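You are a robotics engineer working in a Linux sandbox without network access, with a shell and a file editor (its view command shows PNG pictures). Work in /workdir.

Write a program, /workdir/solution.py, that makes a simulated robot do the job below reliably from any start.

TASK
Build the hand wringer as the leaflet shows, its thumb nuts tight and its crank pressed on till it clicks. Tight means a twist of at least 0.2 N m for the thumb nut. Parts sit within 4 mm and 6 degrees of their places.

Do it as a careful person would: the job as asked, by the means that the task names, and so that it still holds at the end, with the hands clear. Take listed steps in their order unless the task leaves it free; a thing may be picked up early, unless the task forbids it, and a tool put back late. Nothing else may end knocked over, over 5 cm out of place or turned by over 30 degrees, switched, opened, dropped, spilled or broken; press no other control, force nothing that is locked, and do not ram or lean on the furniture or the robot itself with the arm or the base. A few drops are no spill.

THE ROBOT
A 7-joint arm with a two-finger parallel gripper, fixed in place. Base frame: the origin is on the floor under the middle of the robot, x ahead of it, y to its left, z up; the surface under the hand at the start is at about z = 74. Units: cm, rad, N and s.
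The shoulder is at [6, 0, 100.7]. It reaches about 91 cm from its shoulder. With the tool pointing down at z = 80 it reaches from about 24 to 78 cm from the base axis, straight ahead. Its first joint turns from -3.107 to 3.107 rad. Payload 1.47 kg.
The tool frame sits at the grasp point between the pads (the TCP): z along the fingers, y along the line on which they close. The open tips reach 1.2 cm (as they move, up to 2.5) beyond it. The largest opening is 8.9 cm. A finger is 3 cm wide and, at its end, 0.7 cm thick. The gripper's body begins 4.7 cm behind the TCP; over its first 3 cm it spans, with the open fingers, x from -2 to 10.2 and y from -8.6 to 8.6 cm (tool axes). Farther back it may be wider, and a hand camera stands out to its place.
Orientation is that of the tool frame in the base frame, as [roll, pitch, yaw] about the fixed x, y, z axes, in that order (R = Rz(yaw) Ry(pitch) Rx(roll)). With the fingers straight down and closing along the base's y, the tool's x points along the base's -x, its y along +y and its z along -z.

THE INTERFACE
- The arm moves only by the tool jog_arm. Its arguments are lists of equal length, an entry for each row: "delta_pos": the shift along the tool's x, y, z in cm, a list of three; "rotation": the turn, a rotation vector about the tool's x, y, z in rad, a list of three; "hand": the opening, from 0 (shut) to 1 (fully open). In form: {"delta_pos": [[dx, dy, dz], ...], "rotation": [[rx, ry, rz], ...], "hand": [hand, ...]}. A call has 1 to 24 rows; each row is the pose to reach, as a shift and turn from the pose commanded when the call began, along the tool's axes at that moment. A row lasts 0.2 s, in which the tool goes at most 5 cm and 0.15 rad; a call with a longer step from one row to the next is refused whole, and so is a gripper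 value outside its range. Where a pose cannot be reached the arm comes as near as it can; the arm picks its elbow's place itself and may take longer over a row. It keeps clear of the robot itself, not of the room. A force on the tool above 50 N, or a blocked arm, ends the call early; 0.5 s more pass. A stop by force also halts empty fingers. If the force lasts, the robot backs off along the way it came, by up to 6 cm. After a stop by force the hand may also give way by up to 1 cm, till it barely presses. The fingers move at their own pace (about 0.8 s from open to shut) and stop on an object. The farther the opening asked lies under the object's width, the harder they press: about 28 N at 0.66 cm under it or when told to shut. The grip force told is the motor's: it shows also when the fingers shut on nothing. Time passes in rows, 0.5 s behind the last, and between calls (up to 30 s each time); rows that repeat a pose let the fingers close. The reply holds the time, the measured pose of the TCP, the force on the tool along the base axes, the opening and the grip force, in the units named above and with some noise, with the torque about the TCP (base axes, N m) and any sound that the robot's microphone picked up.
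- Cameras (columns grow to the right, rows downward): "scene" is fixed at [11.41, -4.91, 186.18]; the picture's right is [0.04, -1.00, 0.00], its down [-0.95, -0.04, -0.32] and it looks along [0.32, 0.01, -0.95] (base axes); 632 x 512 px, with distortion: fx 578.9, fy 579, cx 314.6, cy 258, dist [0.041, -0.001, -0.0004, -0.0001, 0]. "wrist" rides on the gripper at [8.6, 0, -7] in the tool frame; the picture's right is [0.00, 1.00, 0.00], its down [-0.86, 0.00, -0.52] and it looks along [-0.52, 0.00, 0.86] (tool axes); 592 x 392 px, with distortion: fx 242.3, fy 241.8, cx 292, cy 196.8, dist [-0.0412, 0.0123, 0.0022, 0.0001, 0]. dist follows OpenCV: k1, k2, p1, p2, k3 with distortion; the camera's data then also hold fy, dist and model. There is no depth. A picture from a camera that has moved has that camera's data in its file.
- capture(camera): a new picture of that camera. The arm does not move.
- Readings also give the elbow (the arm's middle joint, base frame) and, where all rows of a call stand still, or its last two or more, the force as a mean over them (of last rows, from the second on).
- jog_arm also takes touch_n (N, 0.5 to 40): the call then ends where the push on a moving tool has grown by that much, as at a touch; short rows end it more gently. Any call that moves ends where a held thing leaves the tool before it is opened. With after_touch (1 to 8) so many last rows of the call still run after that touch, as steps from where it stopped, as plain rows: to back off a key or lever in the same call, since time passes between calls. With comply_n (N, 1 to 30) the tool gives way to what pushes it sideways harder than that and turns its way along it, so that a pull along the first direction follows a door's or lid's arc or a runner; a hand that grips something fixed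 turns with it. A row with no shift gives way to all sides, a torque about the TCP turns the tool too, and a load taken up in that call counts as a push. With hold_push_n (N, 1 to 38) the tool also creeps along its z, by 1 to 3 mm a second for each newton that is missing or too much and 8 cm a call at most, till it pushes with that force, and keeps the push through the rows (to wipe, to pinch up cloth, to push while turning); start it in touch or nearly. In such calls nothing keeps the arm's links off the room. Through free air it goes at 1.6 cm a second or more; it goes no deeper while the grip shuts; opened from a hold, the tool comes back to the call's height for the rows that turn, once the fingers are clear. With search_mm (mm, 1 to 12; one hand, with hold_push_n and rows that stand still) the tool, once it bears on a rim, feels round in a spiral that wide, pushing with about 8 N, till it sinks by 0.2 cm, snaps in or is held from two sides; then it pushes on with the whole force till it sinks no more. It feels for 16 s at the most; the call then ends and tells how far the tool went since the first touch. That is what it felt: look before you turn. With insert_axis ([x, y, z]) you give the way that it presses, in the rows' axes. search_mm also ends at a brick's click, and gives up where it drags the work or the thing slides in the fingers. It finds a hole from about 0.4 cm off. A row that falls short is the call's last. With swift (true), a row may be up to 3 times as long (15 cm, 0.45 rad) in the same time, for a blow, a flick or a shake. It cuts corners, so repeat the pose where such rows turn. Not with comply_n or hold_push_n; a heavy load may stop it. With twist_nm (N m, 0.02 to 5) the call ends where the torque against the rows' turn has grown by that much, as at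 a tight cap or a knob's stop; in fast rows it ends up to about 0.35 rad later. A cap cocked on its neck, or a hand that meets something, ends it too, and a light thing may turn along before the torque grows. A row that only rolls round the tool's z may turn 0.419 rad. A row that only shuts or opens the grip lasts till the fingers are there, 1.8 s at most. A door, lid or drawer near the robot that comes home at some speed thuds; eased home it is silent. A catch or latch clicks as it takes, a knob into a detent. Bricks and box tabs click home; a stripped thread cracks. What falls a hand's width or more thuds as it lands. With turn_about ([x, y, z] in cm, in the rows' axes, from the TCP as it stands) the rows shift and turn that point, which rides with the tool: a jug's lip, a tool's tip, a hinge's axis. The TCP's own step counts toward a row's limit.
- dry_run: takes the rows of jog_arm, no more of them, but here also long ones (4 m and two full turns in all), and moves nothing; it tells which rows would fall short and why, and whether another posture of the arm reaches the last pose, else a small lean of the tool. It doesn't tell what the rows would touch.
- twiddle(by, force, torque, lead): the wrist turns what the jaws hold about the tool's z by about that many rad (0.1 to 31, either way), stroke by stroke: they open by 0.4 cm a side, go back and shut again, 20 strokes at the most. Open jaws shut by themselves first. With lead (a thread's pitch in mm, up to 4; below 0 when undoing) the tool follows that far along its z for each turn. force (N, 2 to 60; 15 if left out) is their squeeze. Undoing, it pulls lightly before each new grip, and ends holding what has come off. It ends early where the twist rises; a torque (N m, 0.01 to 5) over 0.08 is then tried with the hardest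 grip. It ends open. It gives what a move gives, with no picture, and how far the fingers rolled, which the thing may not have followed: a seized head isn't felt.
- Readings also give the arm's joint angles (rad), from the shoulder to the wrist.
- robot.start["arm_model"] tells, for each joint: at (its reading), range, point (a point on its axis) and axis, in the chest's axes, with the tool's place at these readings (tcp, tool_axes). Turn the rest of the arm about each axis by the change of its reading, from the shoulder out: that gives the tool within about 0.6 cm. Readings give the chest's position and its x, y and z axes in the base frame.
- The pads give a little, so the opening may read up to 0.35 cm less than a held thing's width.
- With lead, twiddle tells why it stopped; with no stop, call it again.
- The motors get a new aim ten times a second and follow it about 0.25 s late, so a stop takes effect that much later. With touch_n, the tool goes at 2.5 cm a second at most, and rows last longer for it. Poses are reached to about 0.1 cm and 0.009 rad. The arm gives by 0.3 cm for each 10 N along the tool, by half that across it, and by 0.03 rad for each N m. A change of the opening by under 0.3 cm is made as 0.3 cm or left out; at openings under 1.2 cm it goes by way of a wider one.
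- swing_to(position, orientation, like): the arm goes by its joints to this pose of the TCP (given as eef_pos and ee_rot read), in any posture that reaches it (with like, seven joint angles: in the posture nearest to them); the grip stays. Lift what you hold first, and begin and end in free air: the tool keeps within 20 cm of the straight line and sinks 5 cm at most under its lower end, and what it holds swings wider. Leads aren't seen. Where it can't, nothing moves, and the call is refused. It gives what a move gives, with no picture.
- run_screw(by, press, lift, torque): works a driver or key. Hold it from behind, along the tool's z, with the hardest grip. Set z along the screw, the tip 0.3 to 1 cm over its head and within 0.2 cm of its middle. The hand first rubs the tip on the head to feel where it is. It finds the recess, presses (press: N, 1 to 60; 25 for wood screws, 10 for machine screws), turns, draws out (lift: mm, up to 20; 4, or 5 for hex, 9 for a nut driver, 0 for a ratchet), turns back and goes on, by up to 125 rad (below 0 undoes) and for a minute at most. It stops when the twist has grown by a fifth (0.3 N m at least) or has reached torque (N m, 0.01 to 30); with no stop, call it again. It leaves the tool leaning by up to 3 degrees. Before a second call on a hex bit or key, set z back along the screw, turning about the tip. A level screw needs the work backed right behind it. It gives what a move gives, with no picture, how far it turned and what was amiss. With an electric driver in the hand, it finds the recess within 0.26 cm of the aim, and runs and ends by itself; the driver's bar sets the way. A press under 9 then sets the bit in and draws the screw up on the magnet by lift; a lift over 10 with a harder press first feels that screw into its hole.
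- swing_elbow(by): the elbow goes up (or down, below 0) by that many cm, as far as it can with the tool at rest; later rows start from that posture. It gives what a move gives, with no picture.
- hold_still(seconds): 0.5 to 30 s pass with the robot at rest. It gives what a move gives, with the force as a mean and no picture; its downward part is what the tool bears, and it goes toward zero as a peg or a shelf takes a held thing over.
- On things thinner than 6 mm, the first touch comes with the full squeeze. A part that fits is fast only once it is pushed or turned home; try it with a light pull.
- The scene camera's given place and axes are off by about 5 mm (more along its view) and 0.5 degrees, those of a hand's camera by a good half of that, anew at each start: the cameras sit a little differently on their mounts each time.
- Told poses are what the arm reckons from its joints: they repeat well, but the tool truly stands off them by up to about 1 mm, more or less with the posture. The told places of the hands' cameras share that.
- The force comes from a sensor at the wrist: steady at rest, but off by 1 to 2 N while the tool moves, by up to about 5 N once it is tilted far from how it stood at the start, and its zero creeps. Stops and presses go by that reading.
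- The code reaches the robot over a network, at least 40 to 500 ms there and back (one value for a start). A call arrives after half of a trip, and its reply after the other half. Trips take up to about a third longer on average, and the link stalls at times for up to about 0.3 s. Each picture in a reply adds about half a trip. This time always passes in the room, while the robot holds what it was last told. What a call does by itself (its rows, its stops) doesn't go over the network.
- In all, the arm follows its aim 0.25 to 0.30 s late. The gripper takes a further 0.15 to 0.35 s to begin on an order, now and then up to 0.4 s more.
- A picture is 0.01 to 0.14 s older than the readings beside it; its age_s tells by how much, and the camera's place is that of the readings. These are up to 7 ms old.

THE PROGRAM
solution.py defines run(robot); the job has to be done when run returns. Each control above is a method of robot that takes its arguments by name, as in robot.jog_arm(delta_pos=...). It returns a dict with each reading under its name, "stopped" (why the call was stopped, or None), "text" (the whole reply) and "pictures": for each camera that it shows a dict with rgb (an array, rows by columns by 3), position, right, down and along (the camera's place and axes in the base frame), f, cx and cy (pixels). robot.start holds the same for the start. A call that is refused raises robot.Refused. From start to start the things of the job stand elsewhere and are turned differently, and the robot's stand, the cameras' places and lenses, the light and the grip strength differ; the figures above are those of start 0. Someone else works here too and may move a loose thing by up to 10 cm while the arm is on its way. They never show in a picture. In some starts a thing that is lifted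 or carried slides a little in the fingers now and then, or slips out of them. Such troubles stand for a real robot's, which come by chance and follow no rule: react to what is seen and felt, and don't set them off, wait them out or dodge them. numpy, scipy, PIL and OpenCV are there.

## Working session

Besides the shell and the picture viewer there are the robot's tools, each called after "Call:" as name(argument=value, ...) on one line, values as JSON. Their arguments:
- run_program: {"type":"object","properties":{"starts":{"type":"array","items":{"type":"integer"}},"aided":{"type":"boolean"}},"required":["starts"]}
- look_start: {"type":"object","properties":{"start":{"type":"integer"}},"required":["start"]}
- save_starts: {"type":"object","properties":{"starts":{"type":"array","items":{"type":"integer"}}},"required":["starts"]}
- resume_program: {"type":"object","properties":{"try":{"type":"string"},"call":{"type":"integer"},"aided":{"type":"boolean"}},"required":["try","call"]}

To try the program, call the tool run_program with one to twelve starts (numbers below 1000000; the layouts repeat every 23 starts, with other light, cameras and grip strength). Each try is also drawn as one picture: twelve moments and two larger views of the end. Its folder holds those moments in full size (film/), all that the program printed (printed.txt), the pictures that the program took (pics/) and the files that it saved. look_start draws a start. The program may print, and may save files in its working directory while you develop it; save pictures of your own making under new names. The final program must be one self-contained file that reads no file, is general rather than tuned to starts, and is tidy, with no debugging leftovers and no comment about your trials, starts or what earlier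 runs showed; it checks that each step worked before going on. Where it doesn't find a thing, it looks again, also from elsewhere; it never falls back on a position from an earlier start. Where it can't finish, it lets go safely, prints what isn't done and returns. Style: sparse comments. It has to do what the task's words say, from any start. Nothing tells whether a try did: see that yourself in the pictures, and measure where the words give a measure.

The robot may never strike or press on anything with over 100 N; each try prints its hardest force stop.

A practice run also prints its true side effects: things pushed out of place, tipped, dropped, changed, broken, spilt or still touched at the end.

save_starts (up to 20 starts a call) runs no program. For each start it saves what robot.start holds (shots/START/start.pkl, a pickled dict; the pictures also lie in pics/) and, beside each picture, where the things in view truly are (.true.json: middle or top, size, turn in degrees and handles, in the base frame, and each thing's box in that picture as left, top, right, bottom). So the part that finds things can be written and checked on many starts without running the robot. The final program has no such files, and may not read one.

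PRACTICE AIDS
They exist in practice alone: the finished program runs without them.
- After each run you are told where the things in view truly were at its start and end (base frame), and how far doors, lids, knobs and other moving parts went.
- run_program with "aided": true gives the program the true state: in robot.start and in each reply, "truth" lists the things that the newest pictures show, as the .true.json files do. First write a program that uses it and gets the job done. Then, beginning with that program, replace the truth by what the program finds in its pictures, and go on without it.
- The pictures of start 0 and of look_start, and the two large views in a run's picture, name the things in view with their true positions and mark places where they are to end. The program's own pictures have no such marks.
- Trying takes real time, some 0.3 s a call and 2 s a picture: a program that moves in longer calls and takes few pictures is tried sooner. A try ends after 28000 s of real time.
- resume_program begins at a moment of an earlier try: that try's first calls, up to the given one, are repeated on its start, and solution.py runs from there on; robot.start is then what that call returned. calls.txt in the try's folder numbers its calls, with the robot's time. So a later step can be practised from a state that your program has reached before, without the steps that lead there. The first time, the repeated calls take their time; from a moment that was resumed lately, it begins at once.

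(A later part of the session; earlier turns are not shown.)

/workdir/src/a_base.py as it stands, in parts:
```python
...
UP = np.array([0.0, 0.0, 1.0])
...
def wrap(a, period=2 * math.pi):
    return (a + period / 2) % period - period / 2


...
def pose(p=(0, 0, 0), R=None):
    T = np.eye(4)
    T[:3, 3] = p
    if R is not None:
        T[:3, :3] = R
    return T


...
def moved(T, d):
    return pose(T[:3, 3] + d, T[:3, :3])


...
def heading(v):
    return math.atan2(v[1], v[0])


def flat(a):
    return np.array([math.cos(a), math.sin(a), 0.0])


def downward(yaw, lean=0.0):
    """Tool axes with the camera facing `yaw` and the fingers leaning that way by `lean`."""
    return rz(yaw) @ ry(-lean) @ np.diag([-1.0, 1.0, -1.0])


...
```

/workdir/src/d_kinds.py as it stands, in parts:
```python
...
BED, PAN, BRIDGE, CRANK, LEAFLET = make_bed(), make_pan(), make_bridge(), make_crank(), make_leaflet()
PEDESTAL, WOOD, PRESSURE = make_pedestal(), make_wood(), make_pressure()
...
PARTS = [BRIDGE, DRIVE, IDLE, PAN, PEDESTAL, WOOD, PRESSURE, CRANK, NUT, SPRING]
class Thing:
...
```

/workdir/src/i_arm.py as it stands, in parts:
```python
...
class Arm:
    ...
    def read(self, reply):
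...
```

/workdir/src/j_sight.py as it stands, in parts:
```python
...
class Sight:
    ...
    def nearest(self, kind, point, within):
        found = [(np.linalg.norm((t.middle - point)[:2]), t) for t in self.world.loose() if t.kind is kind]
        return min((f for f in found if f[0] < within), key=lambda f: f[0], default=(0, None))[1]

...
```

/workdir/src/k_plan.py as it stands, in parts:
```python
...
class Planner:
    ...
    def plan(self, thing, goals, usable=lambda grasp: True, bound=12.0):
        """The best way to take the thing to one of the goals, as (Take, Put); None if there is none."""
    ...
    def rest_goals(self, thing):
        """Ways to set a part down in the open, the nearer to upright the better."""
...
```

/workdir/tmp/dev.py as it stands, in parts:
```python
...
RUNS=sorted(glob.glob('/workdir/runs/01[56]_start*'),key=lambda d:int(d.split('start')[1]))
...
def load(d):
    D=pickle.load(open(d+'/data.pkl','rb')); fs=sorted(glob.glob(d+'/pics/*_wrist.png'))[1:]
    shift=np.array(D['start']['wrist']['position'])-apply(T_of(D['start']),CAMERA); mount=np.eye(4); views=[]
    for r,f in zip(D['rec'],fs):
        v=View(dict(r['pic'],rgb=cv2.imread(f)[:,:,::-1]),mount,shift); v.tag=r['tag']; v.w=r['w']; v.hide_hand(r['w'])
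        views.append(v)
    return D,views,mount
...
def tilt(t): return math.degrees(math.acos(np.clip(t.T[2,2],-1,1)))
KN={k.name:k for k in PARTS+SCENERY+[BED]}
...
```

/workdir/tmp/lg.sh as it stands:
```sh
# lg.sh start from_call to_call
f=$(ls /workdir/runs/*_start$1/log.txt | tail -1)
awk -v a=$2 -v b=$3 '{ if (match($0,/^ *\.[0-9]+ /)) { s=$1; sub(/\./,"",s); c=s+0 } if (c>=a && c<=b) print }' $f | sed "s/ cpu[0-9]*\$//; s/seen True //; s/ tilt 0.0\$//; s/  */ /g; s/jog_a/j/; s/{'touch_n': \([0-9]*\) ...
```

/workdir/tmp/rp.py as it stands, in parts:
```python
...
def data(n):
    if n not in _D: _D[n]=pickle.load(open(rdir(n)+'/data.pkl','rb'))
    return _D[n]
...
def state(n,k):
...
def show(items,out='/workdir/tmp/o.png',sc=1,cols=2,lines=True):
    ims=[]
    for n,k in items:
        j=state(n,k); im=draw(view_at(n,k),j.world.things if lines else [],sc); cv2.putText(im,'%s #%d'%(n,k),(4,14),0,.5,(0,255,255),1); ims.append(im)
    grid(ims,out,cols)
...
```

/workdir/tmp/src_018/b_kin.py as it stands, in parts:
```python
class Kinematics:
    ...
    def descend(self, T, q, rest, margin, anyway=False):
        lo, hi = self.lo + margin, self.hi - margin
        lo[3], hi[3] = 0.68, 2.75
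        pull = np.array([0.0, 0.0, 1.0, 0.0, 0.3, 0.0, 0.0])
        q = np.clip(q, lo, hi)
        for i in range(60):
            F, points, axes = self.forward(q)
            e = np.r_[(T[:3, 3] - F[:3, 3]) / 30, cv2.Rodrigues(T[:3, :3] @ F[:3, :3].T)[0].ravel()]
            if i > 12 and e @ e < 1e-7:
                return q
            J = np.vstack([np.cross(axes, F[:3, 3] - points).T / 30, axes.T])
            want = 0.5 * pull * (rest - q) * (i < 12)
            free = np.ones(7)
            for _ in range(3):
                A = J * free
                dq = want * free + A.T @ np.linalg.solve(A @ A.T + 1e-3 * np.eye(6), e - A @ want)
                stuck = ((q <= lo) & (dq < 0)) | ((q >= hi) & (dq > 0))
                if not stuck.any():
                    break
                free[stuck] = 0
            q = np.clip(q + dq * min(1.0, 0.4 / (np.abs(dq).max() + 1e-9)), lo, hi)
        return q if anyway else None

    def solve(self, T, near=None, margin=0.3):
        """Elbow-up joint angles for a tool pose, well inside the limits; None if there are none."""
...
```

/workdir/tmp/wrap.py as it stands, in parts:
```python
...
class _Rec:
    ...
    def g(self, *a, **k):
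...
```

```bash
cd /workdir; tail -22 runs/021_start253/log.txt | sed 's/ cpu[0-9]*$//; s/  */ /g' | cut -c1-420; echo; tail -28 runs/021_start265/log.txt | sed 's/ cpu[0-9]*$//; s/  */ /g' | cut -c1-200
```

```text
 plan NONE
 plan 3.4+4.0 w8.2/8.9/8.9 l-12/-12 p[0.1 0. 1.4] drop 0.0
 > pick
 .274 swing t562 [29.46, 5.85, 96.84] F [0.2, 0.0, 0.1] [-0.01, 0.03, 0.0] w 8.87 
 .276 swing t564 [28.94, 6.52, 95.65] F [0.2, 0.0, 0.3] [-0.01, 0.03, 0.01] w 8.87 
 !! pick NoWay a swing was refused: it found no way there; nothing moved
 > recover
 look at wooden block [29.02 7.64 75.18] yaw -176.6 tilt 90.2 s0.55 terr [-0.08 -0.06 0.08] tilt 90.0
 .278 swing t568 [30.25, 9.63, 95.61] F [0.2, -0.1, -0.5] [0.01, 0.02, 0.01] w 8.87 
 snap #77
 .280 swing t572 [31.19, 6.75, 95.63] F [0.1, -0.1, -0.1] [0.01, 0.02, 0.01] w 8.87 
 snap #78
 look wooden block [29.02 7.66 75.18] yaw -178.0 tilt 90.2 s0.55 terr [-0.08 -0.04 0.08] tilt 90.0
 plan NONE
 plan 3.4+4.0 w8.2/8.9/8.9 l-12/-12 p[0.1 0. 1.4] drop 0.0
 > pick
 .283 swing t587 [29.48, 5.89, 96.52] F [0.2, -0.3, 0.0] [0.05, 0.03, 0.0] w 8.87 
 .285 swing t588 [28.91, 6.49, 95.37] F [0.0, 0.1, 0.1] [-0.01, 0.01, 0.02] w 8.87 
 !! pick NoWay a swing was refused: it found no way there; nothing moved
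 > recover
.287 jog_a 3 [ 1.05 0.18 -7.57] t590 [28.89, 6.51, 103.09] F [0.1, 0.0, 0.0] [0.0, 0.01, -0.01] w 8.87 
END real 889 cpu 165

 look wooden block [50.15 23.49 76.88] yaw 118.3 tilt 0.0 s0.68 terr [-0.05 -0.01 -0.02] tilt 0.0
 plan 0.3+2.0 w2.2/3.6/3.6 l-12/-12 p[0. 0. 2.] drop 1.5
 > pick
 .291 jog_a 3 [0. 0. 0.] t588 [49.52, 23.62, 88.88] F [-0.37, -0.52, 0.02] [0.06, -0.05, 0.01] w 3.6 
 .292 jog_a 6 [-0.2 0.36 4.52] t590 [49.71, 23.25, 84.32] F [-0.2, -1.0, -0.2] [0.15, -0.05, 0.03] w 3.6 
 snap #80
 confirm True seen True s0.68 d[ 0. -0.01 0. ] a[ 0.04 0.01 -0.03] terr [-0.04 -0.01 -0.02] tilt 0.0
 .294 jog_a 5 [-0.92 0.01 4.3 ] {'touch_n': 5} t593 [49.65, 23.21, 79.95] F [-0.4, -0.7, 0.1] [0.11, -0.05, 0.02] w 3.6 
 .295 jog_a 4 [-0.13 0. 0.59] {'touch_n': 5} t594 [49.7, 23.24, 79.36] F [-0.3, -0.7, 0.1] [0.11, -0.03, 0.02] w 3.6 
 .296 jog_a 3 [0. 0. 0.] t596 [49.7, 23.24, 79.36] F [-0.38, -0.83, 0.2] [0.11, -0.03, 0.02] w 2.2 
 snap #81
 memorise d[ 0.02 0. -0.01] a[ 0.01 0.02 -0.15] terr [-0.02 0.05 -0.12] tilt 0.0
 .298 jog_a 4 [ 1.04 -0. -4.89] t598 [49.69, 23.18, 84.37] F [-0.3, -0.6, -0.6] [0.08, -0.04, 0.01] w 2.2 
 > mount
 !! mount NoWay a pose is out of reach
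 > recover
 > lay_aside
 > set_down
 .299 jog_a 1 [-0.22 0.03 1.13] t598 [49.75, 23.19, 83.15] F [-0.4, -0.9, -0.4] [0.12, -0.04, 0.02] w 2.2 
 snap #82
 check_load True s0.65 d[-0. 0. 0.] a[-0.01 0.08 -0.04] terr [ 0.01 0.03 -0.06] tilt 0.0
 .301 jog_a 1 [ 0. -0. -0.] t600 [49.73, 23.18, 83.15] F [-0.4, -0.8, -0.3] [0.13, -0.05, 0.02] w 2.2 
 .302 jog_a 7 [-0.62 0. 2.94] {'touch_n': 4} t602 [49.74, 23.21, 80.15] F [-0.3, -0.8, -0.4] [0.12, -0.04, 0.03] w 2.2 
 .303 jog_a 8 [-0.23 0. 1.08] {'touch_n': 4} t604 [49.72, 23.19, 79.36] F [0.0, -0.7, 0.3] [0.12, -0.06, 0.03] w 2.2 row 8: TOUCH; the commanded pose now lies on the row's line, as far along as the to
 .304 jog_a 3 [0. 0. 0.] t606 [49.72, 23.19, 79.36] F [-0.35, -0.86, 0.34] [0.13, -0.03, 0.02] w 3.57 
 .305 jog_a 3 [ 1.24 -0. -5.87] t607 [49.69, 23.2, 85.38] F [-0.4, -0.2, -0.1] [0.03, -0.06, 0.0] w 3.57 
.306 jog_a 6 [ 3.65 -0.01 -17.31] t609 [49.69, 23.2, 102.97] F [-0.2, -0.7, -0.1] [0.1, -0.02, 0.02] w 3.57 
END real 999 cpu 157
```

```bash
cd /workdir; export OMP_NUM_THREADS=1 OPENBLAS_NUM_THREADS=1; cat > tmp/t31.py <<'E'
exec(open('/workdir/tmp/rp.py').read())
j=state(253,78); k=j.arm.kin
print('lo',k.lo,'hi',k.hi,'shoulder',k.shoulder); print(k.point); print(k.tool[:3,3])
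t=j.sight.nearest(WOOD,np.array([29,7.6,75]),3)
take,put=j.planner.plan(t,j.planner.rest_goals(t),bound=20)
T=moved(t.T@take.grasp,5*UP); print(T, k.solve(T,j.arm.q), j.arm.q)
for n in (253,254,255,257,258,259,260,261,262,264,265,268):
    d=data(n)['start']; kk=Kinematics(d); print(n,kk.shoulder,d['chest position'],d['eef_pos'])
E
python3 tmp/t31.py; tail -14 runs/021_start253/calls.txt | cut -c1-400
```

```text
lo [-3.05 -2.02 -3.05 -0.05 -3.05 -1.66 -3.05] hi [3.05 2.06 3.05 3.16 3.05 3.11 3.05] shoulder [  5.98   0.   100.7 ]
[[  5.98   0.   100.7 ]
 [  5.98   0.   100.7 ]
 [  1.97  -6.22 129.05]
 [  6.22  -3.39 130.27]
 [ 35.04  16.61 131.9 ]
 [ 35.04  16.61 131.9 ]
 [ 41.18  21.08 122.19]]
[ 41.17  21.07 107.21]
[[-0.94 -0.27 -0.2  28.71]
 [-0.26  0.96 -0.06  7.55]
 [ 0.21  0.   -0.98 81.46]
 [ 0.    0.    0.    1.  ]] [-0.95 -1.14  1.32  2.75  1.02  1.42  2.36] [ 0.55 -0.84 -0.21  2.75 -0.24  1.17  0.87]
253 [  5.98   0.   100.7 ] [-0.02, 0.0, 100.7] [41.18, 21.08, 107.2]
254 [  6.01   0.   100.71] [0.01, 0.0, 100.71] [37.99, 9.61, 107.83]
255 [  6.01   0.   100.69] [0.01, 0.0, 100.69] [45.77, -7.34, 99.03]
257 [  6.     0.   100.69] [0.0, 0.0, 100.69] [13.41, 41.79, 104.79]
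258 [  6.    -0.01 100.7 ] [-0.0, -0.01, 100.7] [45.49, -8.49, 107.42]
259 [  6.    -0.02 100.7 ] [-0.0, -0.02, 100.7] [21.42, 29.91, 103.46]
260 [  6.     0.02 100.7 ] [0.0, 0.02, 100.7] [36.0, 39.4, 108.44]
261 [  6.01  -0.   100.68] [0.01, 0.0, 100.68] [46.31, 1.41, 99.43]
262 [  6.    -0.02 100.68] [-0.0, -0.02, 100.68] [37.19, 13.49, 109.71]
264 [  6.    -0.02 100.69] [0.0, -0.02, 100.69] [40.9, -21.67, 105.39]
265 [  6.02  -0.01 100.71] [0.02, -0.01, 100.71] [35.57, 13.43, 105.97]
268 [  5.97  -0.01 100.71] [-0.03, -0.01, 100.71] [38.38, -23.28, 108.09]
250 540.3 s swing_to
251 545.0 s swing_to
252 545.1 s capture
253 548.1 s swing_to
254 548.3 s capture
255 562.2 s swing_to
256 563.7 s swing_to
257 568.4 s swing_to
258 568.6 s capture
259 571.5 s swing_to
260 571.7 s capture
261 586.8 s swing_to
262 588.2 s swing_to
263 589.6 s jog_arm
```

```bash
cd /workdir; export OMP_NUM_THREADS=1 OPENBLAS_NUM_THREADS=1; grep -A24 '^survey' runs/021_start260/log.txt | grep -E 'bridge|roller|bed' ; grep -B1 -A3 'STEP bridge' runs/021_start260/log.txt | cut -c1-200; cat tmp/t13.py; ls shots | wc -l; ls shots/7; python3 - <<'E'
import json,glob,numpy as np
for n in range(23):
    f=glob.glob('/workdir/shots/%d/**/*scene*.true.json'%n,recursive=True)
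    if not f: continue
    d=json.load(open(f[0])); d=d if isinstance(d,list) else d.get('things',d)
    r=[(round(float(np.hypot(t['centre'][0]-6,t['centre'][1])),0),t['name']) for t in d if 'centre' in t and t['name'] not in('leaflet',) and 'board' not in t['name']]
    print(n,sorted(r)[:2],sorted(r)[-3:])
E
```

```text
   bed [34.   45.98 82.54] yaw 126.2 tilt 0.1 s0.56 terr [-0.1  -0.02  0.04] tilt 0.0
   roller board [16.85 73.66 74.44] yaw 45.2 tilt 0.1 s0.44 
   drive roller [24.77 65.79 76.83] yaw 45.0 tilt 0.0 s0.68 terr [-0.13 -0.01 -0.07] tilt 90.0
   bridge [ 9.4  81.04 76.18] yaw 45.1 tilt 0.1 s0.84 terr [-0.1   0.04 -0.02] tilt 0.0
   idle roller [19.74 70.63 76.84] yaw 45.0 tilt 0.1 s0.53 terr [-0.16  0.03 -0.06] tilt 90.0
step done cpu11
STEP bridge [ 0.   0.  15.4] call 446
 .447 jog_a 3 [0. 0. 0.]  t897 [29.88, 57.03, 96.13] F [0.35, -0.6, 0.93] [0.11, 0.06, 0.03] w 8.83  
 look at bridge [ 9.39 80.98 76.33] yaw 45.1 tilt 0.1 s0.77 terr [-0.11 -0.02  0.13] tilt 0.0
  .448 swing    t901 [9.16, 74.62, 94.79] F [-1.2, -0.6, 1.0] [-0.01, -0.19, -0.08] w 8.83  
exec(open('/workdir/tmp/dev.py').read())
class Fake: pass
def setup(n):
    d=rundir(n); D=pickle.load(open(d+'/data.pkl','rb')); m,th=pickle.load(open(d+'/fit2.pkl','rb'))
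    r=Fake(); r.start=D['start']; w=World(); w.things=[Thing(KN[a],T) for a,T in th]; a=Arm(r,w); return w,a,Planner(a,w)
def desc(t,p):
    if not p: return 'NONE'
    take,put=p; G=t.T@take.grasp; P=put.goal@take.grasp; ln=lambda T:math.degrees(math.acos(np.clip(-T[2,2],-1,1)))*np.sign(-T[2,0]+1e-9)
    return '%.1f+%.1f w%.1f/%.1f l%.0f/%.0f p%s%s'%(take.cost,put.cost,take.width,take.opening,ln(G),ln(P),apply(take.grasp,(0,0,tip(take.width))).round(1),' drop %.1f'%put.drop if put.drop else '')
ends=(-ROD_X,ROD_X); rods=rectangle(ROD_X,ROD_Y)
STEPS=[(PAN,pose((0,0,2.1)))]+[(PEDESTAL,pose((x,0,2.1))) for x in ends]+[(DRIVE,pose((0,0,7.1)))]+[(WOOD,pose((x,0,7.1))) for x in ends]+[(IDLE,pose((0,0,11.2)))]+[(PRESSURE,pose((x,0,11.15))) for x in ends]+[(SPRING,pose((x,y,13.0))) for x,y in rods]+[(BRIDGE,pose((0,0,15.4)))]+[(NUT,pose((x,y,16.2))) for x,y in rods]
for n in map(int,sys.argv[1:]):
    w,a,P=setup(n); bed=w.of(BED)[0]; print('==',n)
    for kind,seat in STEPS:
        ts=[t for t in w.loose() if t.kind is kind]
        if not ts: print(kind.name,'missing'); continue
        t=ts[0]; t0=time.time(); p=P.plan(t,P.seat_goals(kind,seat),centred if kind is NUT else lambda g:True); t1=time.time()-t0
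        if len(sys.argv)<4 or not p or t1>3 or p[0].cost+p[1].cost>3 or p[1].drop: print(kind.name[-8:],'t%.0f'%tilt(t),desc(t,p),'%.1fs'%t1)
        if not p:
            t0=time.time(); p=P.plan(t,P.rest_goals(t)); print('   rest',desc(t,p),p and flips(kind,p[1].goal[:3,:3]),'%.1fs'%(time.time()-t0))
        t.seat=seat; t.T=bed.T@seat
    c=w.of(CRANK)[0]
    for e in (0,math.pi):
        t0=time.time(); goals=[(0,bed.T@pose(R=rz(e))@pose((x,0,7.1),R),(0,),5) for R in CRANK.rests for x in (15,)]
        print('crank',desc(c,P.plan(c,goals)),'%.1fs'%(time.time()-t0))
28
pics
start.pkl
0 [(32.0, 'pressure spring'), (41.0, 'pedestal block')] [(59.0, 'wringer bridge'), (61.0, 'pressure spring'), (69.0, 'pressure spring')]
1 [(43.0, 'pedestal block'), (45.0, 'wringer bed')] [(73.0, 'pressure block'), (74.0, 'pressure spring'), (77.0, 'wringer bridge')]
2 [(46.0, 'pedestal block'), (47.0, 'pressure spring')] [(64.0, 'drip pan'), (69.0, 'wringer bridge'), (73.0, 'wooden block')]
3 [(35.0, 'pedestal block'), (39.0, 'wooden block')] [(57.0, 'pressure spring'), (59.0, 'drip pan'), (65.0, 'wringer bridge')]
4 [(31.0, 'pressure spring'), (37.0, 'pedestal block')] [(68.0, 'pressure block'), (72.0, 'drip pan'), (78.0, 'wringer bridge')]
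5 [(45.0, 'wringer bed'), (47.0, 'pedestal block')] [(69.0, 'pressure spring'), (70.0, 'wringer bridge'), (77.0, 'pressure spring')]
6 [(47.0, 'wooden block'), (52.0, 'wringer bed')] [(69.0, 'pedestal block'), (71.0, 'wringer bridge'), (72.0, 'pressure spring')]
7 [(46.0, 'thumb nut'), (48.0, 'pedestal block')] [(76.0, 'drip pan'), (77.0, 'pressure spring'), (81.0, 'wringer bridge')]
8 [(31.0, 'thumb nut'), (34.0, 'pedestal block')] [(59.0, 'drip pan'), (63.0, 'pressure block'), (65.0, 'wringer bridge')]
9 [(32.0, 'pedestal block'), (35.0, 'pressure spring')] [(59.0, 'idle roller'), (64.0, 'drip pan'), (70.0, 'wringer bridge')]
10 [(39.0, 'wringer bed'), (41.0, 'pedestal block')] [(66.0, 'pressure spring'), (69.0, 'wringer bridge'), (70.0, 'pressure spring')]
11 [(30.0, 'pedestal block'), (35.0, 'pedestal block')] [(62.0, 'idle roller'), (67.0, 'drip pan'), (73.0, 'wringer bridge')]
12 [(46.0, 'thumb nut'), (48.0, 'pedestal block')] [(75.0, 'drip pan'), (79.0, 'pressure spring'), (80.0, 'wringer bridge')]
13 [(45.0, 'pedestal block'), (45.0, 'thumb nut')] [(73.0, 'pressure spring'), (74.0, 'pressure spring'), (74.0, 'wringer bridge')]
14 [(50.0, 'pedestal block'), (55.0, 'wooden block')] [(71.0, 'pressure spring'), (73.0, 'pressure spring'), (77.0, 'wringer bridge')]
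15 [(38.0, 'pedestal block'), (42.0, 'wooden block')] [(63.0, 'pressure block'), (64.0, 'pressure spring'), (69.0, 'pressure spring')]
16 [(41.0, 'thumb nut'), (42.0, 'pressure spring')] [(70.0, 'drip pan'), (71.0, 'pressure block'), (76.0, 'wringer bridge')]
17 [(41.0, 'pedestal block'), (42.0, 'pressure spring')] [(64.0, 'drip pan'), (70.0, 'wringer bridge'), (74.0, 'pressure spring')]
18 [(31.0, 'thumb nut'), (38.0, 'pedestal block')] [(57.0, 'drip pan'), (63.0, 'wringer bridge'), (66.0, 'wooden block')]
19 [(42.0, 'pedestal block'), (46.0, 'pedestal block')] [(70.0, 'pressure spring'), (74.0, 'drip pan'), (80.0, 'wringer bridge')]
20 [(46.0, 'wooden block'), (52.0, 'pressure spring')] [(73.0, 'pedestal block'), (73.0, 'pressure spring'), (77.0, 'pressure spring')]
21 [(45.0, 'pedestal block'), (49.0, 'pressure spring')] [(70.0, 'pressure spring'), (72.0, 'pedestal block'), (73.0, 'wringer bridge')]
22 [(41.0, 'pedestal block'), (44.0, 'pressure spring')] [(65.0, 'drip pan'), (70.0, 'pressure spring'), (71.0, 'wringer bridge')]
```

```bash
cd /workdir; export OMP_NUM_THREADS=1 OPENBLAS_NUM_THREADS=1; python3 - <<'E'
exec(open('/workdir/tmp/dev.py').read())
print([os.path.basename(r) for r in RUNS])
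for d in RUNS:
    n=int(d.split('start')[1])
    if not os.path.exists(d+'/fit2.pkl'): print(n,'no fit'); continue
    m,th=pickle.load(open(d+'/fit2.pkl','rb')); out=[]
    for a,T in th:
        t=Thing(KN[a],T); v=t.middle-[6,0,0]; r=np.hypot(*v[:2])
        if t.kind in PARTS+[BED] and (r>70 or t.kind is BED):
            ax=T[:3,1] if 'block' in a else T[:3,0]
            out.append('%s %.0f/%.0f'%(a[:6],r,abs(np.degrees(wrap(heading(ax)-heading(v),math.pi))) if t.kind.axis!=2 else tilt(t)))
    print(n%23,len(th),out)
E
```

```text
['015_start92', '016_start93', '015_start94', '016_start95', '016_start96', '016_start97', '016_start99', '016_start100', '016_start101', '016_start103', '016_start104', '016_start107', '016_start109', '016_start113']
0 24 ['bed 42/44']
1 23 ['bed 45/64', 'bridge 77/49', 'drip p 71/45', 'pressu 73/88', 'crank 71/73', 'spring 74/0', 'spring 71/0']
2 23 ['bed 53/88', 'wooden 73/44']
3 23 ['bed 43/74']
4 23 ['bed 49/17', 'bridge 78/50', 'drip p 72/46']
5 23 ['bed 45/82', 'bridge 70/43', 'crank 75/66', 'thumb  70/0', 'thumb  71/0', 'spring 77/0']
7 23 ['bed 54/68', 'bridge 81/42', 'idle r 72/34', 'drip p 76/38', 'crank 76/74', 'thumb  71/0', 'thumb  72/90', 'spring 77/0']
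8 24 ['bed 43/10']
9 25 ['bed 45/38', 'bridge 70/52']
11 23 ['bed 36/11', 'bridge 73/54']
12 23 ['bed 57/6', 'bridge 80/42', 'idle r 71/33', 'drip p 75/36', 'crank 76/74', 'thumb  71/0', 'thumb  75/6', 'spring 79/0']
15 24 ['bed 42/1']
17 25 ['bed 49/6', 'spring 74/90']
21 22 ['bed 50/4', 'bridge 73/45', 'pedest 72/47', 'crank 73/69', 'spring 70/0']
```

```bash
cd /workdir; export OMP_NUM_THREADS=1 OPENBLAS_NUM_THREADS=1; bash tmp/lg.sh 264 411 432 170 | grep -vE 'snap'; bash tmp/lg.sh 264 494 600 170 | grep -E 'look|plan|!!' | head -12;  bash tmp/lg.sh 261 500 900 170 | grep -E 'STEP|look thumb|plan|!!|check_load' | tail -42; cat > tmp/t31.py <<'E'
exec(open('/workdir/tmp/rp.py').read())
a=data(264)['snaps'][-1]['n']; b=data(261)['snaps'][-1]['n']
ks=[s['n'] for s in data(261)['snaps'] if s['by']=='confirm'][-3:]
show([(264,a),(264,a-1),(261,ks[0]),(261,ks[-1])])
E
python3 tmp/t31.py
```

```text
 .412 j 3 [0. 0. 0.] t730 [30.01 3.76 96.43] F [0.37 0.25 0.38] [-0.01 0.05 0.0] w 8.88 
 look at spring [ 47.13 -14.08 76.07] yaw 0.0 tilt 0.0 s0.58 terr [ 0.03 0.12 -0.03]
 .413 swing t733 [46.48 -14.22 90.99] F [-0.1 0.0 -0.3] [-0.02 -0.02 0.02] w 8.88 
 .414 j 2 [-0.28 0. 2.99] t735 [46.45 -14.39 88.03] F [-0.1 0.0 -0.2] [-0.01 -0.01 0.02] w 8.88 
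 .416 swing t738 [46.75 -13.49 88.03] F [-0.2 0.4 -0.2] [-0.07 -0.03 0.02] w 8.88 
 look spring [ 47.13 -14.09 76.06] yaw 0.0 tilt 0.0 s0.53 terr [ 0.03 0.11 -0.04]
 plan 0.8+0.8 w1.5/2.9/2.9 l-0/0 p[0.5 0.1 0.7] drop 0.0
 > pick
 .418 j 3 [0. 0. 0.] t765 [46.76 -13.49 88.04] F [-0.25 0.2 -0.48] [-0.05 -0.04 0.02] w 2.9 
 .419 swing t767 [47.58 -13.96 83.15] F [-0.5 0.2 -0.1] [-0.03 -0.05 0.04] w 2.9 
 confirm True s0.54 d[ 0.01 -0.02 0.02] a[0.12 0.07 0. ] terr [ 0.04 0.1 -0.02]
 .421 j 5 [0. 0.02 4.38] T5 t770 [47.64 -14.01 78.77] F [-0.2 -0.4 -0.4] [0.05 -0.03 0.03] w 2.9 
 .422 j 4 [0. 0. 0.6] T5 t771 [47.61 -14.0 78.23] F [-0.1 0.5 0.0] [-0.09 -0.01 0.02] w 2.9 
 .423 j 3 [0. 0. 0.] t773 [47.61 -14.0 78.23] F [-0.27 0.2 0.06] [-0.03 -0.06 0.02] w 1.55 
 memorise d[-0.03 0. -0.02] a[ 0.03 -0.06 0. ] terr [0.03 0.12 0.01]
 .425 j 4 [-0. -0.01 -5. ] t774 [47.61 -13.97 83.23] F [-0.1 0.1 -0.1] [-0.02 -0.01 0.02] w 1.55 
 > mount
 .426 j 6 [ -0.01 -0.04 -15. ] t776 [47.58 -13.97 98.14] F [0.1 0.3 -0.5] [-0.06 0.01 0.01] w 1.55 
 .427 swing t778 [53.3 6.86 98.2] F [-0.6 6.0 -0.5] [-0.6 -0.05 0.03] w 0.0 thud the held thing left the tool; the commanded pose is now the measured one
 !! mount Lost the spring slipped out of the fingers
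 > recover
 .428 j 10 [-0.01 -0.01 -4. ] t780 [53.33 5.84 102.2] F [0.21 0.27 -0.17] [-0.03 0.04 0.01] w 0.0 
 .429 j 3 [0. 0. 0.] t783 [53.33 5.84 102.2] F [0.29 0.36 -0.27] [-0.03 0.06 0.01] w 8.88 
 > look_around spring
 .430 j 3 [ 0.47 -0.45 3.75] t784 [53.15 6.4 98.4] F [-0.9 0.4 -0.8] [-0.04 -0.15 -0.02] w 8.88 
 .432 swing t787 [53.16 6.3 98.5] F [-0.4 0.1 0.0] [-0.02 -0.05 0.02] w 8.88 
 look at spring [52.95 -4.9 75.68] yaw -121.7 tilt 90.0 s0.52 terr [0.05 0.1 0.08] tilt 90.0
 look spring [52.96 -4.88 75.67] yaw 93.0 tilt 90.0 s0.52 terr [0.06 0.12 0.07] tilt 90.0
 plan NONE
 plan NONE
 look at spring [26.75 14.69 74.7 ] yaw 95.2 tilt 90.0 s0.28 terr [-26.15 19.69 -0.9 ] tilt 90.0
 look None
 look at spring [52.96 -4.88 75.67] yaw 93.0 tilt 90.0 s0.52 terr [ 22.66 -8.98 -12.53]
 look spring [52.97 -4.9 75.68] yaw 93.2 tilt 90.0 s0.48 terr [0.07 0.1 0.08] tilt 90.0
 plan NONE
 plan NONE
 look at spring [52.97 -4.9 75.68] yaw 93.2 tilt 90.0 s0.48 terr [0.07 0.1 0.08] tilt 90.0
 look spring [52.94 -4.89 75.63] yaw 91.6 tilt 90.0 s0.48 terr [0.04 0.11 0.03] tilt 90.0
 look thumb nut [ 40.08 -33.88 76.17] yaw -34.3 tilt 89.8 s0.54 terr [ 0.08 0.02 -0.03] tilt 90.0
 plan NONE
 plan 0.5+4.0 w2.6/4.0/4.0 l0/0 p[-0.4 0. 1. ] drop 0.0
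 check_load True s0.79 d[-0.04 0. 0.04] a[-0. -0.46 0.01] terr [-0.08 -0.02 -0.07] tilt 91.0
 look thumb nut [ 40.11 -33.86 76.15] yaw -117.6 tilt 89.9 s0.56 terr [ 0.01 0.04 -0.05] tilt 90.0
 plan NONE
 plan 0.5+4.0 w2.6/4.0/4.0 l0/0 p[-0.4 -0. 1. ] drop 0.0
 check_load True s0.78 d[-0.04 0. 0.03] a[-0. -0.43 0. ] terr [-0.03 -0.04 -0.02] tilt 90.0
 look thumb nut [ 40.06 -33.9 76.18] yaw 137.0 tilt 90.0 s0.54 terr [ 0.06 0. -0.02] tilt 90.0
 plan NONE
 plan 0.5+4.0 w2.6/4.0/4.0 l-0/0 p[-0.4 -0. 1. ] drop 0.0
 check_load True s0.77 d[-0.04 0. 0.04] a[ 0. -0.17 0.01] terr [-0.06 -0.04 -0.07] tilt 91.0
 look thumb nut [ 40.09 -33.84 76.17] yaw -101.7 tilt 89.9 s0.55 terr [-0.01 -0.04 -0.03] tilt 90.0
 plan NONE
 plan 0.5+4.0 w2.6/4.0/4.0 l0/0 p[-0.4 -0. 1. ] drop 0.0
 check_load True s0.76 d[-0.05 0. 0.04] a[-0. -0.5 0. ] terr [-0.02 0.02 0.02] tilt 91.0
 look thumb nut [ 40.05 -33.9 76.19] yaw -42.8 tilt 90.0 s0.57 terr [ 0.05 -0. -0.01] tilt 90.0
 plan NONE
 plan 0.5+4.0 w2.6/4.0/4.0 l0/0 p[-0.4 0. 1. ] drop 0.0
 check_load True s0.77 d[-0.03 0. 0.03] a[-0. -0.56 0.02] terr [-0.01 -0. 0.01] tilt 91.0
 look thumb nut [ 40.08 -33.88 76.2 ] yaw 84.7 tilt 90.2 s0.54 terr [0.08 0.02 0. ] tilt 90.0
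 plan NONE
 plan 0.5+4.0 w2.6/4.0/4.0 l-0/0 p[-0.4 0. 1. ] drop 0.0
 check_load True s0.77 d[-0.04 -0. 0.04] a[-0. -0.21 0.02] terr [-0.05 0.03 -0.02] tilt 91.0
 look thumb nut [ 40.07 -33.92 76.18] yaw -49.0 tilt 90.0 s0.55 terr [ 0.07 -0.02 -0.02] tilt 90.0
 plan NONE
 plan 0.5+4.0 w2.6/4.0/4.0 l0/0 p[-0.4 -0. 1. ] drop 0.0
 check_load True s0.77 d[-0.04 0. 0.03] a[ 0. -0.23 -0.03] terr [-0.06 -0.01 -0.07] tilt 91.0
!! step Trouble the thumb nut cannot be turned the right way
```

View /workdir/tmp/o.png

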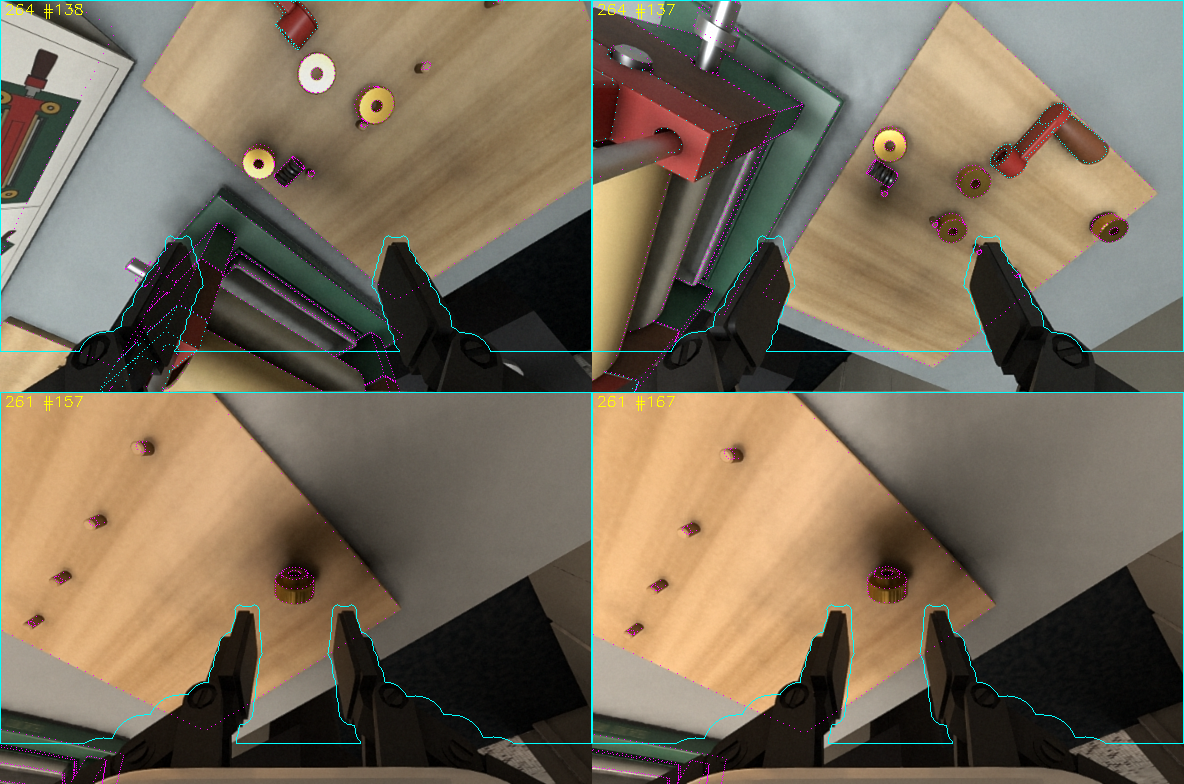

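```bash
cd /workdir; grep -nE '^2(2[89]|3[0-2]) ' runs/021_start257/calls.txt; mkdir -p exp; cat > solution.py <<'E'
import numpy as np
from scipy.spatial.transform import Rotation
np.set_printoptions(precision=2,suppress=True,linewidth=200)
def run(robot):
    r=robot.start
    def R(r): return Rotation.from_euler('xyz',r['ee_rot']).as_matrix()
    R0=R(r); print(r['eef_pos'],r['grip_width'])
    def go(d,n,**k):
        nonlocal r
        v=R(r).T@np.array(d)
        try:
            r=robot.jog_arm(delta_pos=[(v*(i+1)/n).tolist() for i in range(n)],rotation=[[0,0,0]]*n,hand=[0]*n,**k)
        except robot.Refused as e: print('refused',e); return
        print(k,np.array(r['eef_pos']),'rot',np.degrees(Rotation.from_matrix(R0.T@R(r)).as_rotvec()),'F',r['ft_force'],r['moment'],r['stopped'])
    go((0,0,-1.2),6,comply_n=2,touch_n=9)
    go((0,0,-1.0),6,comply_n=2)
    go((0,0,-1.0),6,comply_n=2)
    go((0,0,-1.0),6,comply_n=2)
    print([t for t in robot.capture(camera='wrist')['truth'] if 'pressure b' in t['name']])
E
```

```text
228:228 409.8 s capture
229:229 411.1 s jog_arm
230:230 413.9 s jog_arm
231:231 415.4 s jog_arm
232:232 416.2 s jog_arm
```

Call:
resume_program(try="021_start257", call=230, aided=true)

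```text
start 257: the program ran to its end; ended at 421 s after 5 calls; force stops 0; side effects: wr press0 is still touched; picture: runs/022_start257/film.png
truly, at the start (base frame, cm): wringer bed middle [26.9, 44.4, 82.5], turned 48.0 degrees; drip pan middle [4.6, 71.8, 75.7], turned 45.0 degrees; pedestal block middle [38.0, 18.5, 77.4], turned 43.0 degrees; wooden block middle [41.9, 22.4, 76.9], turned 43.0 degrees; pressure block middle [71.1, 19.4, 76.3], turned 28.0 degrees; pedestal block middle [46.8, 9.8, 77.4], turned 47.0 degrees; wooden block middle [50.7, 13.7, 76.9], turned 47.0 degrees; pressure block middle [54.6, 17.5, 76.7], turned 47.0 degrees; drive roller middle [14.3, 62.3, 76.9], turned -45.0 degrees; idle roller middle [9.2, 67.1, 76.9], turned -45.0 degrees; wringer bridge middle [-1.1, 77.4, 76.2], turned 45.0 degrees; pressure spring middle [30.7, 19.5, 75.2], turned -144.0 degrees; pressure spring middle [65.4, 28.2, 76.1], turned -40.0 degrees; pressure spring middle [48.2, 25.2, 76.1], turned -178.0 degrees; pressure spring middle [65.0, 18.5, 76.1], turned -179.0 degrees; thumb nut middle [48.8, 36.8, 75.7], turned 46.0 degrees
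truly, at the end (base frame, cm): wringer bed middle [26.9, 44.4, 82.5], turned 48.0 degrees; drip pan middle [26.8, 44.4, 76.9], turned 48.0 degrees; pedestal block middle [19.1, 35.8, 78.6], turned 48.0 degrees; wooden block middle [19.1, 35.8, 83.1], turned 48.0 degrees; pressure block middle [19.2, 35.9, 88.1], turned -132.0 degrees; pedestal block middle [34.6, 53.0, 78.6], turned -132.0 degrees; wooden block middle [34.6, 53.0, 83.1], turned -132.0 degrees; pressure block middle [34.6, 53.0, 87.0], turned -132.0 degrees; drive roller middle [25.8, 43.2, 81.1], turned 138.0 degrees; idle roller middle [26.9, 44.4, 85.2], turned -42.0 degrees; wringer bridge middle [-1.1, 77.4, 76.2], turned 45.0 degrees; pressure spring middle [30.7, 19.5, 75.2], turned -144.0 degrees; pressure spring middle [65.4, 28.2, 76.1], turned -40.0 degrees; pressure spring middle [48.2, 25.2, 76.1], turned -178.0 degrees; pressure spring middle [65.0, 18.5, 76.1], turned -179.0 degrees; thumb nut middle [48.8, 36.8, 75.7], turned 46.0 degrees
[18.64, 36.33, 95.49] 2.2
{'comply_n': 2, 'touch_n': 9} [18.68 36.36 94.49] rot [0.01 0.29 0.06] F [0.2, -1.3, 3.0] [0.03, 0.12, 0.02] None
{'comply_n': 2} [18.7  36.37 94.09] rot [0.13 0.29 0.06] F [-1.1, -6.2, 14.5] [-0.12, 0.2, 0.02] None
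{'comply_n': 2} [18.7  36.33 92.9 ] rot [0.2  0.17 0.11] F [-0.5, -6.8, 12.6] [-0.16, 0.2, -0.03] None
{'comply_n': 2} [18.75 36.34 91.31] rot [ 0.04 -0.11 -0.06] F [0.4, -4.6, 1.1] [-0.2, -0.01, 0.07] None
[{'name': 'pressure block', 'centre': [19.2, 35.9, 88.1], 'size': [2.2, 8.2, 3.6], 'yaw': -132.0, 'tilt': 5, 'foot_top_z': [86.0, 90.3]}, {'name': 'pressure block', 'centre': [34.6, 53.0, 87.0], 'size': [2.2, 8.2, 3.6], 'yaw': -132.0, 'tilt': 0, 'foot_top_z': [85.2, 88.8]}]
```

```bash
cd /workdir; cat src/a_base.py src/b_kin.py | sed 's/lo\[3\], hi\[3\] = 0.68, 2.75/lo[3], hi[3] = 0.45, 3.1/' > solution.py; cat >> solution.py <<'E'
np.set_printoptions(precision=2,suppress=True,linewidth=200)
def run(robot):
    k=Kinematics(robot.start); q=np.array(robot.start['joint angles'])
    def go(r,z,a,yaw,lean):
        nonlocal q
        T=pose(np.r_[k.shoulder[:2],z]+flat(a)*r,downward(a+math.pi+yaw,lean)); g=k.solve(T,q,0.1)
        if g is None: print(r,z,yaw,lean,'no ik'); return
        try:
            x=robot.swing_to(position=T[:3,3].tolist(),like=g.tolist(),orientation=Rotation.from_matrix(T[:3,:3]).as_euler('xyz').tolist())
            q=np.array(x['joint angles']); print(r,z,yaw,lean,g,'dq %.2f'%np.abs(q-g).max(),'err',np.array(x['eef_pos'])-T[:3,3],x['stopped'])
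        except robot.Refused as e: print(r,z,yaw,lean,g,'REFUSED',e)
    a=-1.3
    go(35,100,a,0,0)
    for yaw,lean in ((0,0),(0,-.2),(0,.5),(1.5,0),(2.6,0)):
        for z in (80,95):
            for r in (26,23,20,17): go(r,z,a,yaw,lean)
        go(35,95,a,0,0)
    for r in (70,71.5,72,72.3): go(r,80,a,0,0)
E
```

```text
(no output)
```

Call:
run_program(starts=[7], aided=true)

```text
start 7: the program ran to its end; ended at 40 s after 44 calls; force stops 0; side effects: none; picture: runs/023_start7/film.png
truly, at the start (base frame, cm): wringer bed middle [34.1, 46.0, 82.5], turned 126.0 degrees; drip pan middle [15.2, 75.3, 75.7], turned 45.0 degrees; pedestal block middle [48.6, 22.1, 77.4], turned 43.0 degrees; wooden block middle [52.5, 26.0, 76.9], turned 43.0 degrees; pressure block middle [69.1, 10.7, 76.3], turned 51.0 degrees; pedestal block middle [57.4, 13.3, 77.4], turned 47.0 degrees; wooden block middle [61.3, 17.2, 76.9], turned 47.0 degrees; pressure block middle [65.2, 21.1, 76.7], turned 47.0 degrees; drive roller middle [24.9, 65.8, 76.9], turned -45.0 degrees; idle roller middle [19.9, 70.6, 76.9], turned -45.0 degrees; wringer bridge middle [9.5, 81.0, 76.2], turned 45.0 degrees; pressure spring middle [54.3, 10.5, 75.2], turned -57.0 degrees; pressure spring middle [62.4, 31.6, 76.1], turned -45.0 degrees; pressure spring middle [65.8, 25.7, 76.1], turned 117.0 degrees; pressure spring middle [77.9, 27.2, 76.1], turned -111.0 degrees; thumb nut middle [42.6, 27.7, 74.8], turned -122.0 degrees
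truly, at the end (base frame, cm): wringer bed middle [34.1, 46.0, 82.5], turned 126.0 degrees; drip pan middle [15.2, 75.3, 75.7], turned 45.0 degrees; pedestal block middle [48.6, 22.1, 77.4], turned 43.0 degrees; wooden block middle [52.5, 26.0, 76.9], turned 43.0 degrees; pressure block middle [69.1, 10.7, 76.3], turned 51.0 degrees; pedestal block middle [57.4, 13.3, 77.4], turned 47.0 degrees; wooden block middle [61.3, 17.2, 76.9], turned 47.0 degrees; pressure block middle [65.2, 21.1, 76.7], turned 47.0 degrees; drive roller middle [24.9, 65.8, 76.9], turned -45.0 degrees; idle roller middle [19.9, 70.6, 76.9], turned -45.0 degrees; wringer bridge middle [9.5, 81.0, 76.2], turned 45.0 degrees; pressure spring middle [54.3, 10.5, 75.2], turned -57.0 degrees; pressure spring middle [62.4, 31.6, 76.1], turned -45.0 degrees; pressure spring middle [65.8, 25.7, 76.1], turned 117.0 degrees; pressure spring middle [77.9, 27.2, 76.1], turned -111.0 degrees; thumb nut middle [42.6, 27.7, 74.8], turned -122.0 degrees
 -0.26 -0.    2.85  0.    1.05 -0.  ] dq 0.03 err [-0.06  0.01  0.  ] None
26 95 0 0.5 [-1.3  -0.26 -0.    2.34  0.    1.56  0.  ] dq 0.01 err [0.02 0.   0.02] None
23 95 0 0.5 [-1.3  -0.37 -0.    2.44  0.    1.57  0.  ] dq 0.01 err [-0.02  0.05  0.02] None
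20 95 0 0.5 [-1.3  -0.48 -0.    2.53  0.    1.59  0.  ] dq 0.01 err [-0.02  0.02  0.03] None
17 95 0 0.5 [-1.3  -0.6  -0.    2.61  0.    1.63  0.  ] dq 0.02 err [-0.01 -0.03  0.02] None
35 95 0 0 [-1.3  -0.39 -0.    2.47  0.    1.06 -0.  ] dq 0.05 err [-0.01  0.02 -0.05] None
26 80 1.5 0 [-1.3  -0.38 -0.    2.98  0.    0.55 -1.5 ] dq 0.04 err [-0.04  0.04 -0.05] None
23 80 1.5 0 [-1.3  -0.53 -0.    3.07  0.    0.6  -1.5 ] dq 0.01 err [-0.05 -0.04 -0.03] None
20 80 1.5 0 [-1.98 -1.    1.01  3.1   0.99  1.02 -2.13] REFUSED it found no way there; nothing moved
17 80 1.5 0 no ik
26 95 1.5 0 [-1.3  -0.75 -0.    2.72  0.    1.18 -1.5 ] REFUSED it found no way there; nothing moved
23 95 1.5 0 [-1.3  -0.89 -0.    2.79  0.    1.25 -1.5 ] REFUSED it found no way there; nothing moved
20 95 1.5 0 [-1.3  -1.05 -0.    2.85  0.    1.34 -1.5 ] REFUSED it found no way there; nothing moved
17 95 1.5 0 [-1.3  -1.21 -0.    2.9   0.    1.45 -1.5 ] REFUSED it found no way there; nothing moved
35 95 0 0 [-1.3  -0.39 -0.    2.47  0.    1.06 -0.  ] dq 0.03 err [-0.04  0.    0.05] None
26 80 2.6 0 [-1.3  -0.38 -0.    2.98  0.    0.55 -2.6 ] dq 0.02 err [ 0.05  0.01 -0.03] None
23 80 2.6 0 [-1.3  -0.53 -0.    3.07  0.    0.6  -2.6 ] dq 0.03 err [0.02 0.05 0.  ] None
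20 80 2.6 0 [-0.62 -1.   -1.01  3.1  -0.99  1.02 -1.97] REFUSED it found no way there; nothing moved
17 80 2.6 0 no ik
26 95 2.6 0 [-1.3  -0.75 -0.    2.72  0.    1.18 -2.6 ] REFUSED it found no way there; nothing moved
23 95 2.6 0 [-1.3  -0.89 -0.    2.79  0.    1.25 -2.6 ] REFUSED it found no way there; nothing moved
20 95 2.6 0 [-1.3  -1.05 -0.    2.85  0.    1.34 -2.6 ] REFUSED it found no way there; nothing moved
17 95 2.6 0 [-1.3  -1.21 -0.    2.9   0.    1.45 -2.6 ] REFUSED it found no way there; nothing moved
35 95 0 0 [-1.3  -0.39 -0.    2.47  0.    1.06 -0.  ] dq 0.03 err [-0.    0.03  0.01] None
70 80 0 0 [-1.3   1.03  0.    0.94  0.    1.16 -0.  ] dq 0.03 err [ 0.03 -0.    0.  ] None
71.5 80 0 0 [-1.3   1.15  0.    0.73  0.    1.26 -0.  ] dq 0.03 err [-0.04  0.03 -0.05] None
72 80 0 0 [-1.3   1.22  0.    0.61  0.    1.31 -0.  ] dq 0.03 err [ 0.01  0.03 -0.05] None
72.3 80 0 0 [-1.3   1.28  0.    0.49  0.    1.37 -0.  ] dq 0.03 err [-0.03 -0.    0.  ] None
```

```bash
cd /workdir; head -26 runs/023_start7/printed.txt | cut -c1-130
```

```text
35 100 0 0 [-1.3  -0.43 -0.    2.36  0.    1.21 -0.  ] dq 0.06 err [-0.06  0.    0.02] None
26 80 0 0 [-1.3  -0.38 -0.    2.98  0.    0.55 -0.  ] dq 0.06 err [-0.05  0.    0.02] None
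23 80 0 0 [-1.3  -0.53 -0.    3.07  0.    0.6  -0.  ] dq 0.02 err [-0.04  0.03 -0.03] None
20 80 0 0 [-1.98 -1.    1.01  3.1   0.99  1.03 -0.64] REFUSED it found no way there; nothing moved
17 80 0 0 no ik
26 95 0 0 [-1.3  -0.75 -0.    2.72  0.    1.18 -0.  ] REFUSED it found no way there; nothing moved
23 95 0 0 [-1.3  -0.89 -0.    2.79  0.    1.25 -0.  ] REFUSED it found no way there; nothing moved
20 95 0 0 [-1.3  -1.05 -0.    2.85  0.    1.34  0.  ] REFUSED it found no way there; nothing moved
17 95 0 0 [-1.3  -1.21 -0.    2.9   0.    1.45  0.  ] REFUSED it found no way there; nothing moved
35 95 0 0 [-1.3  -0.39 -0.    2.47  0.    1.06 -0.  ] dq 0.04 err [ 0.02 -0.01  0.03] None
26 80 0 -0.2 [-1.69 -0.56  0.66  3.1   0.79  0.41 -0.49] REFUSED it found no way there; nothing moved
23 80 0 -0.2 no ik
20 80 0 -0.2 no ik
17 80 0 -0.2 no ik
26 95 0 -0.2 [-1.3  -0.97 -0.    2.88  0.    1.04 -0.  ] REFUSED it found no way there; nothing moved
23 95 0 -0.2 [-1.3  -1.14 -0.    2.93  0.    1.15 -0.  ] REFUSED it found no way there; nothing moved
20 95 0 -0.2 [-1.3  -1.33 -0.    2.98  0.    1.28 -0.  ] REFUSED it found no way there; nothing moved
17 95 0 -0.2 [-1.3  -1.52 -0.    3.02  0.    1.44  0.  ] REFUSED it found no way there; nothing moved
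35 95 0 0 [-1.3  -0.39 -0.    2.47  0.    1.06 -0.  ] dq 0.04 err [0.02 0.02 0.02] None
26 80 0 0.5 [-1.3   0.03  0.    2.54  0.    1.07 -0.  ] dq 0.07 err [-0.    0.01 -0.02] None
23 80 0 0.5 [-1.3  -0.06 -0.    2.64  0.    1.06 -0.  ] dq 0.08 err [ 0.01  0.01 -0.02] None
20 80 0 0.5 [-1.3  -0.16 -0.    2.75  0.    1.05 -0.  ] dq 0.08 err [-0.02 -0.02  0.  ] None
17 80 0 0.5 [-1.3  -0.26 -0.    2.85  0.    1.05 -0.  ] dq 0.03 err [-0.06  0.01  0.  ] None
26 95 0 0.5 [-1.3  -0.26 -0.    2.34  0.    1.56  0.  ] dq 0.01 err [0.02 0.   0.02] None
23 95 0 0.5 [-1.3  -0.37 -0.    2.44  0.    1.57  0.  ] dq 0.01 err [-0.02  0.05  0.02] None
20 95 0 0.5 [-1.3  -0.48 -0.    2.53  0.    1.59  0.  ] dq 0.01 err [-0.02  0.02  0.03] None
```

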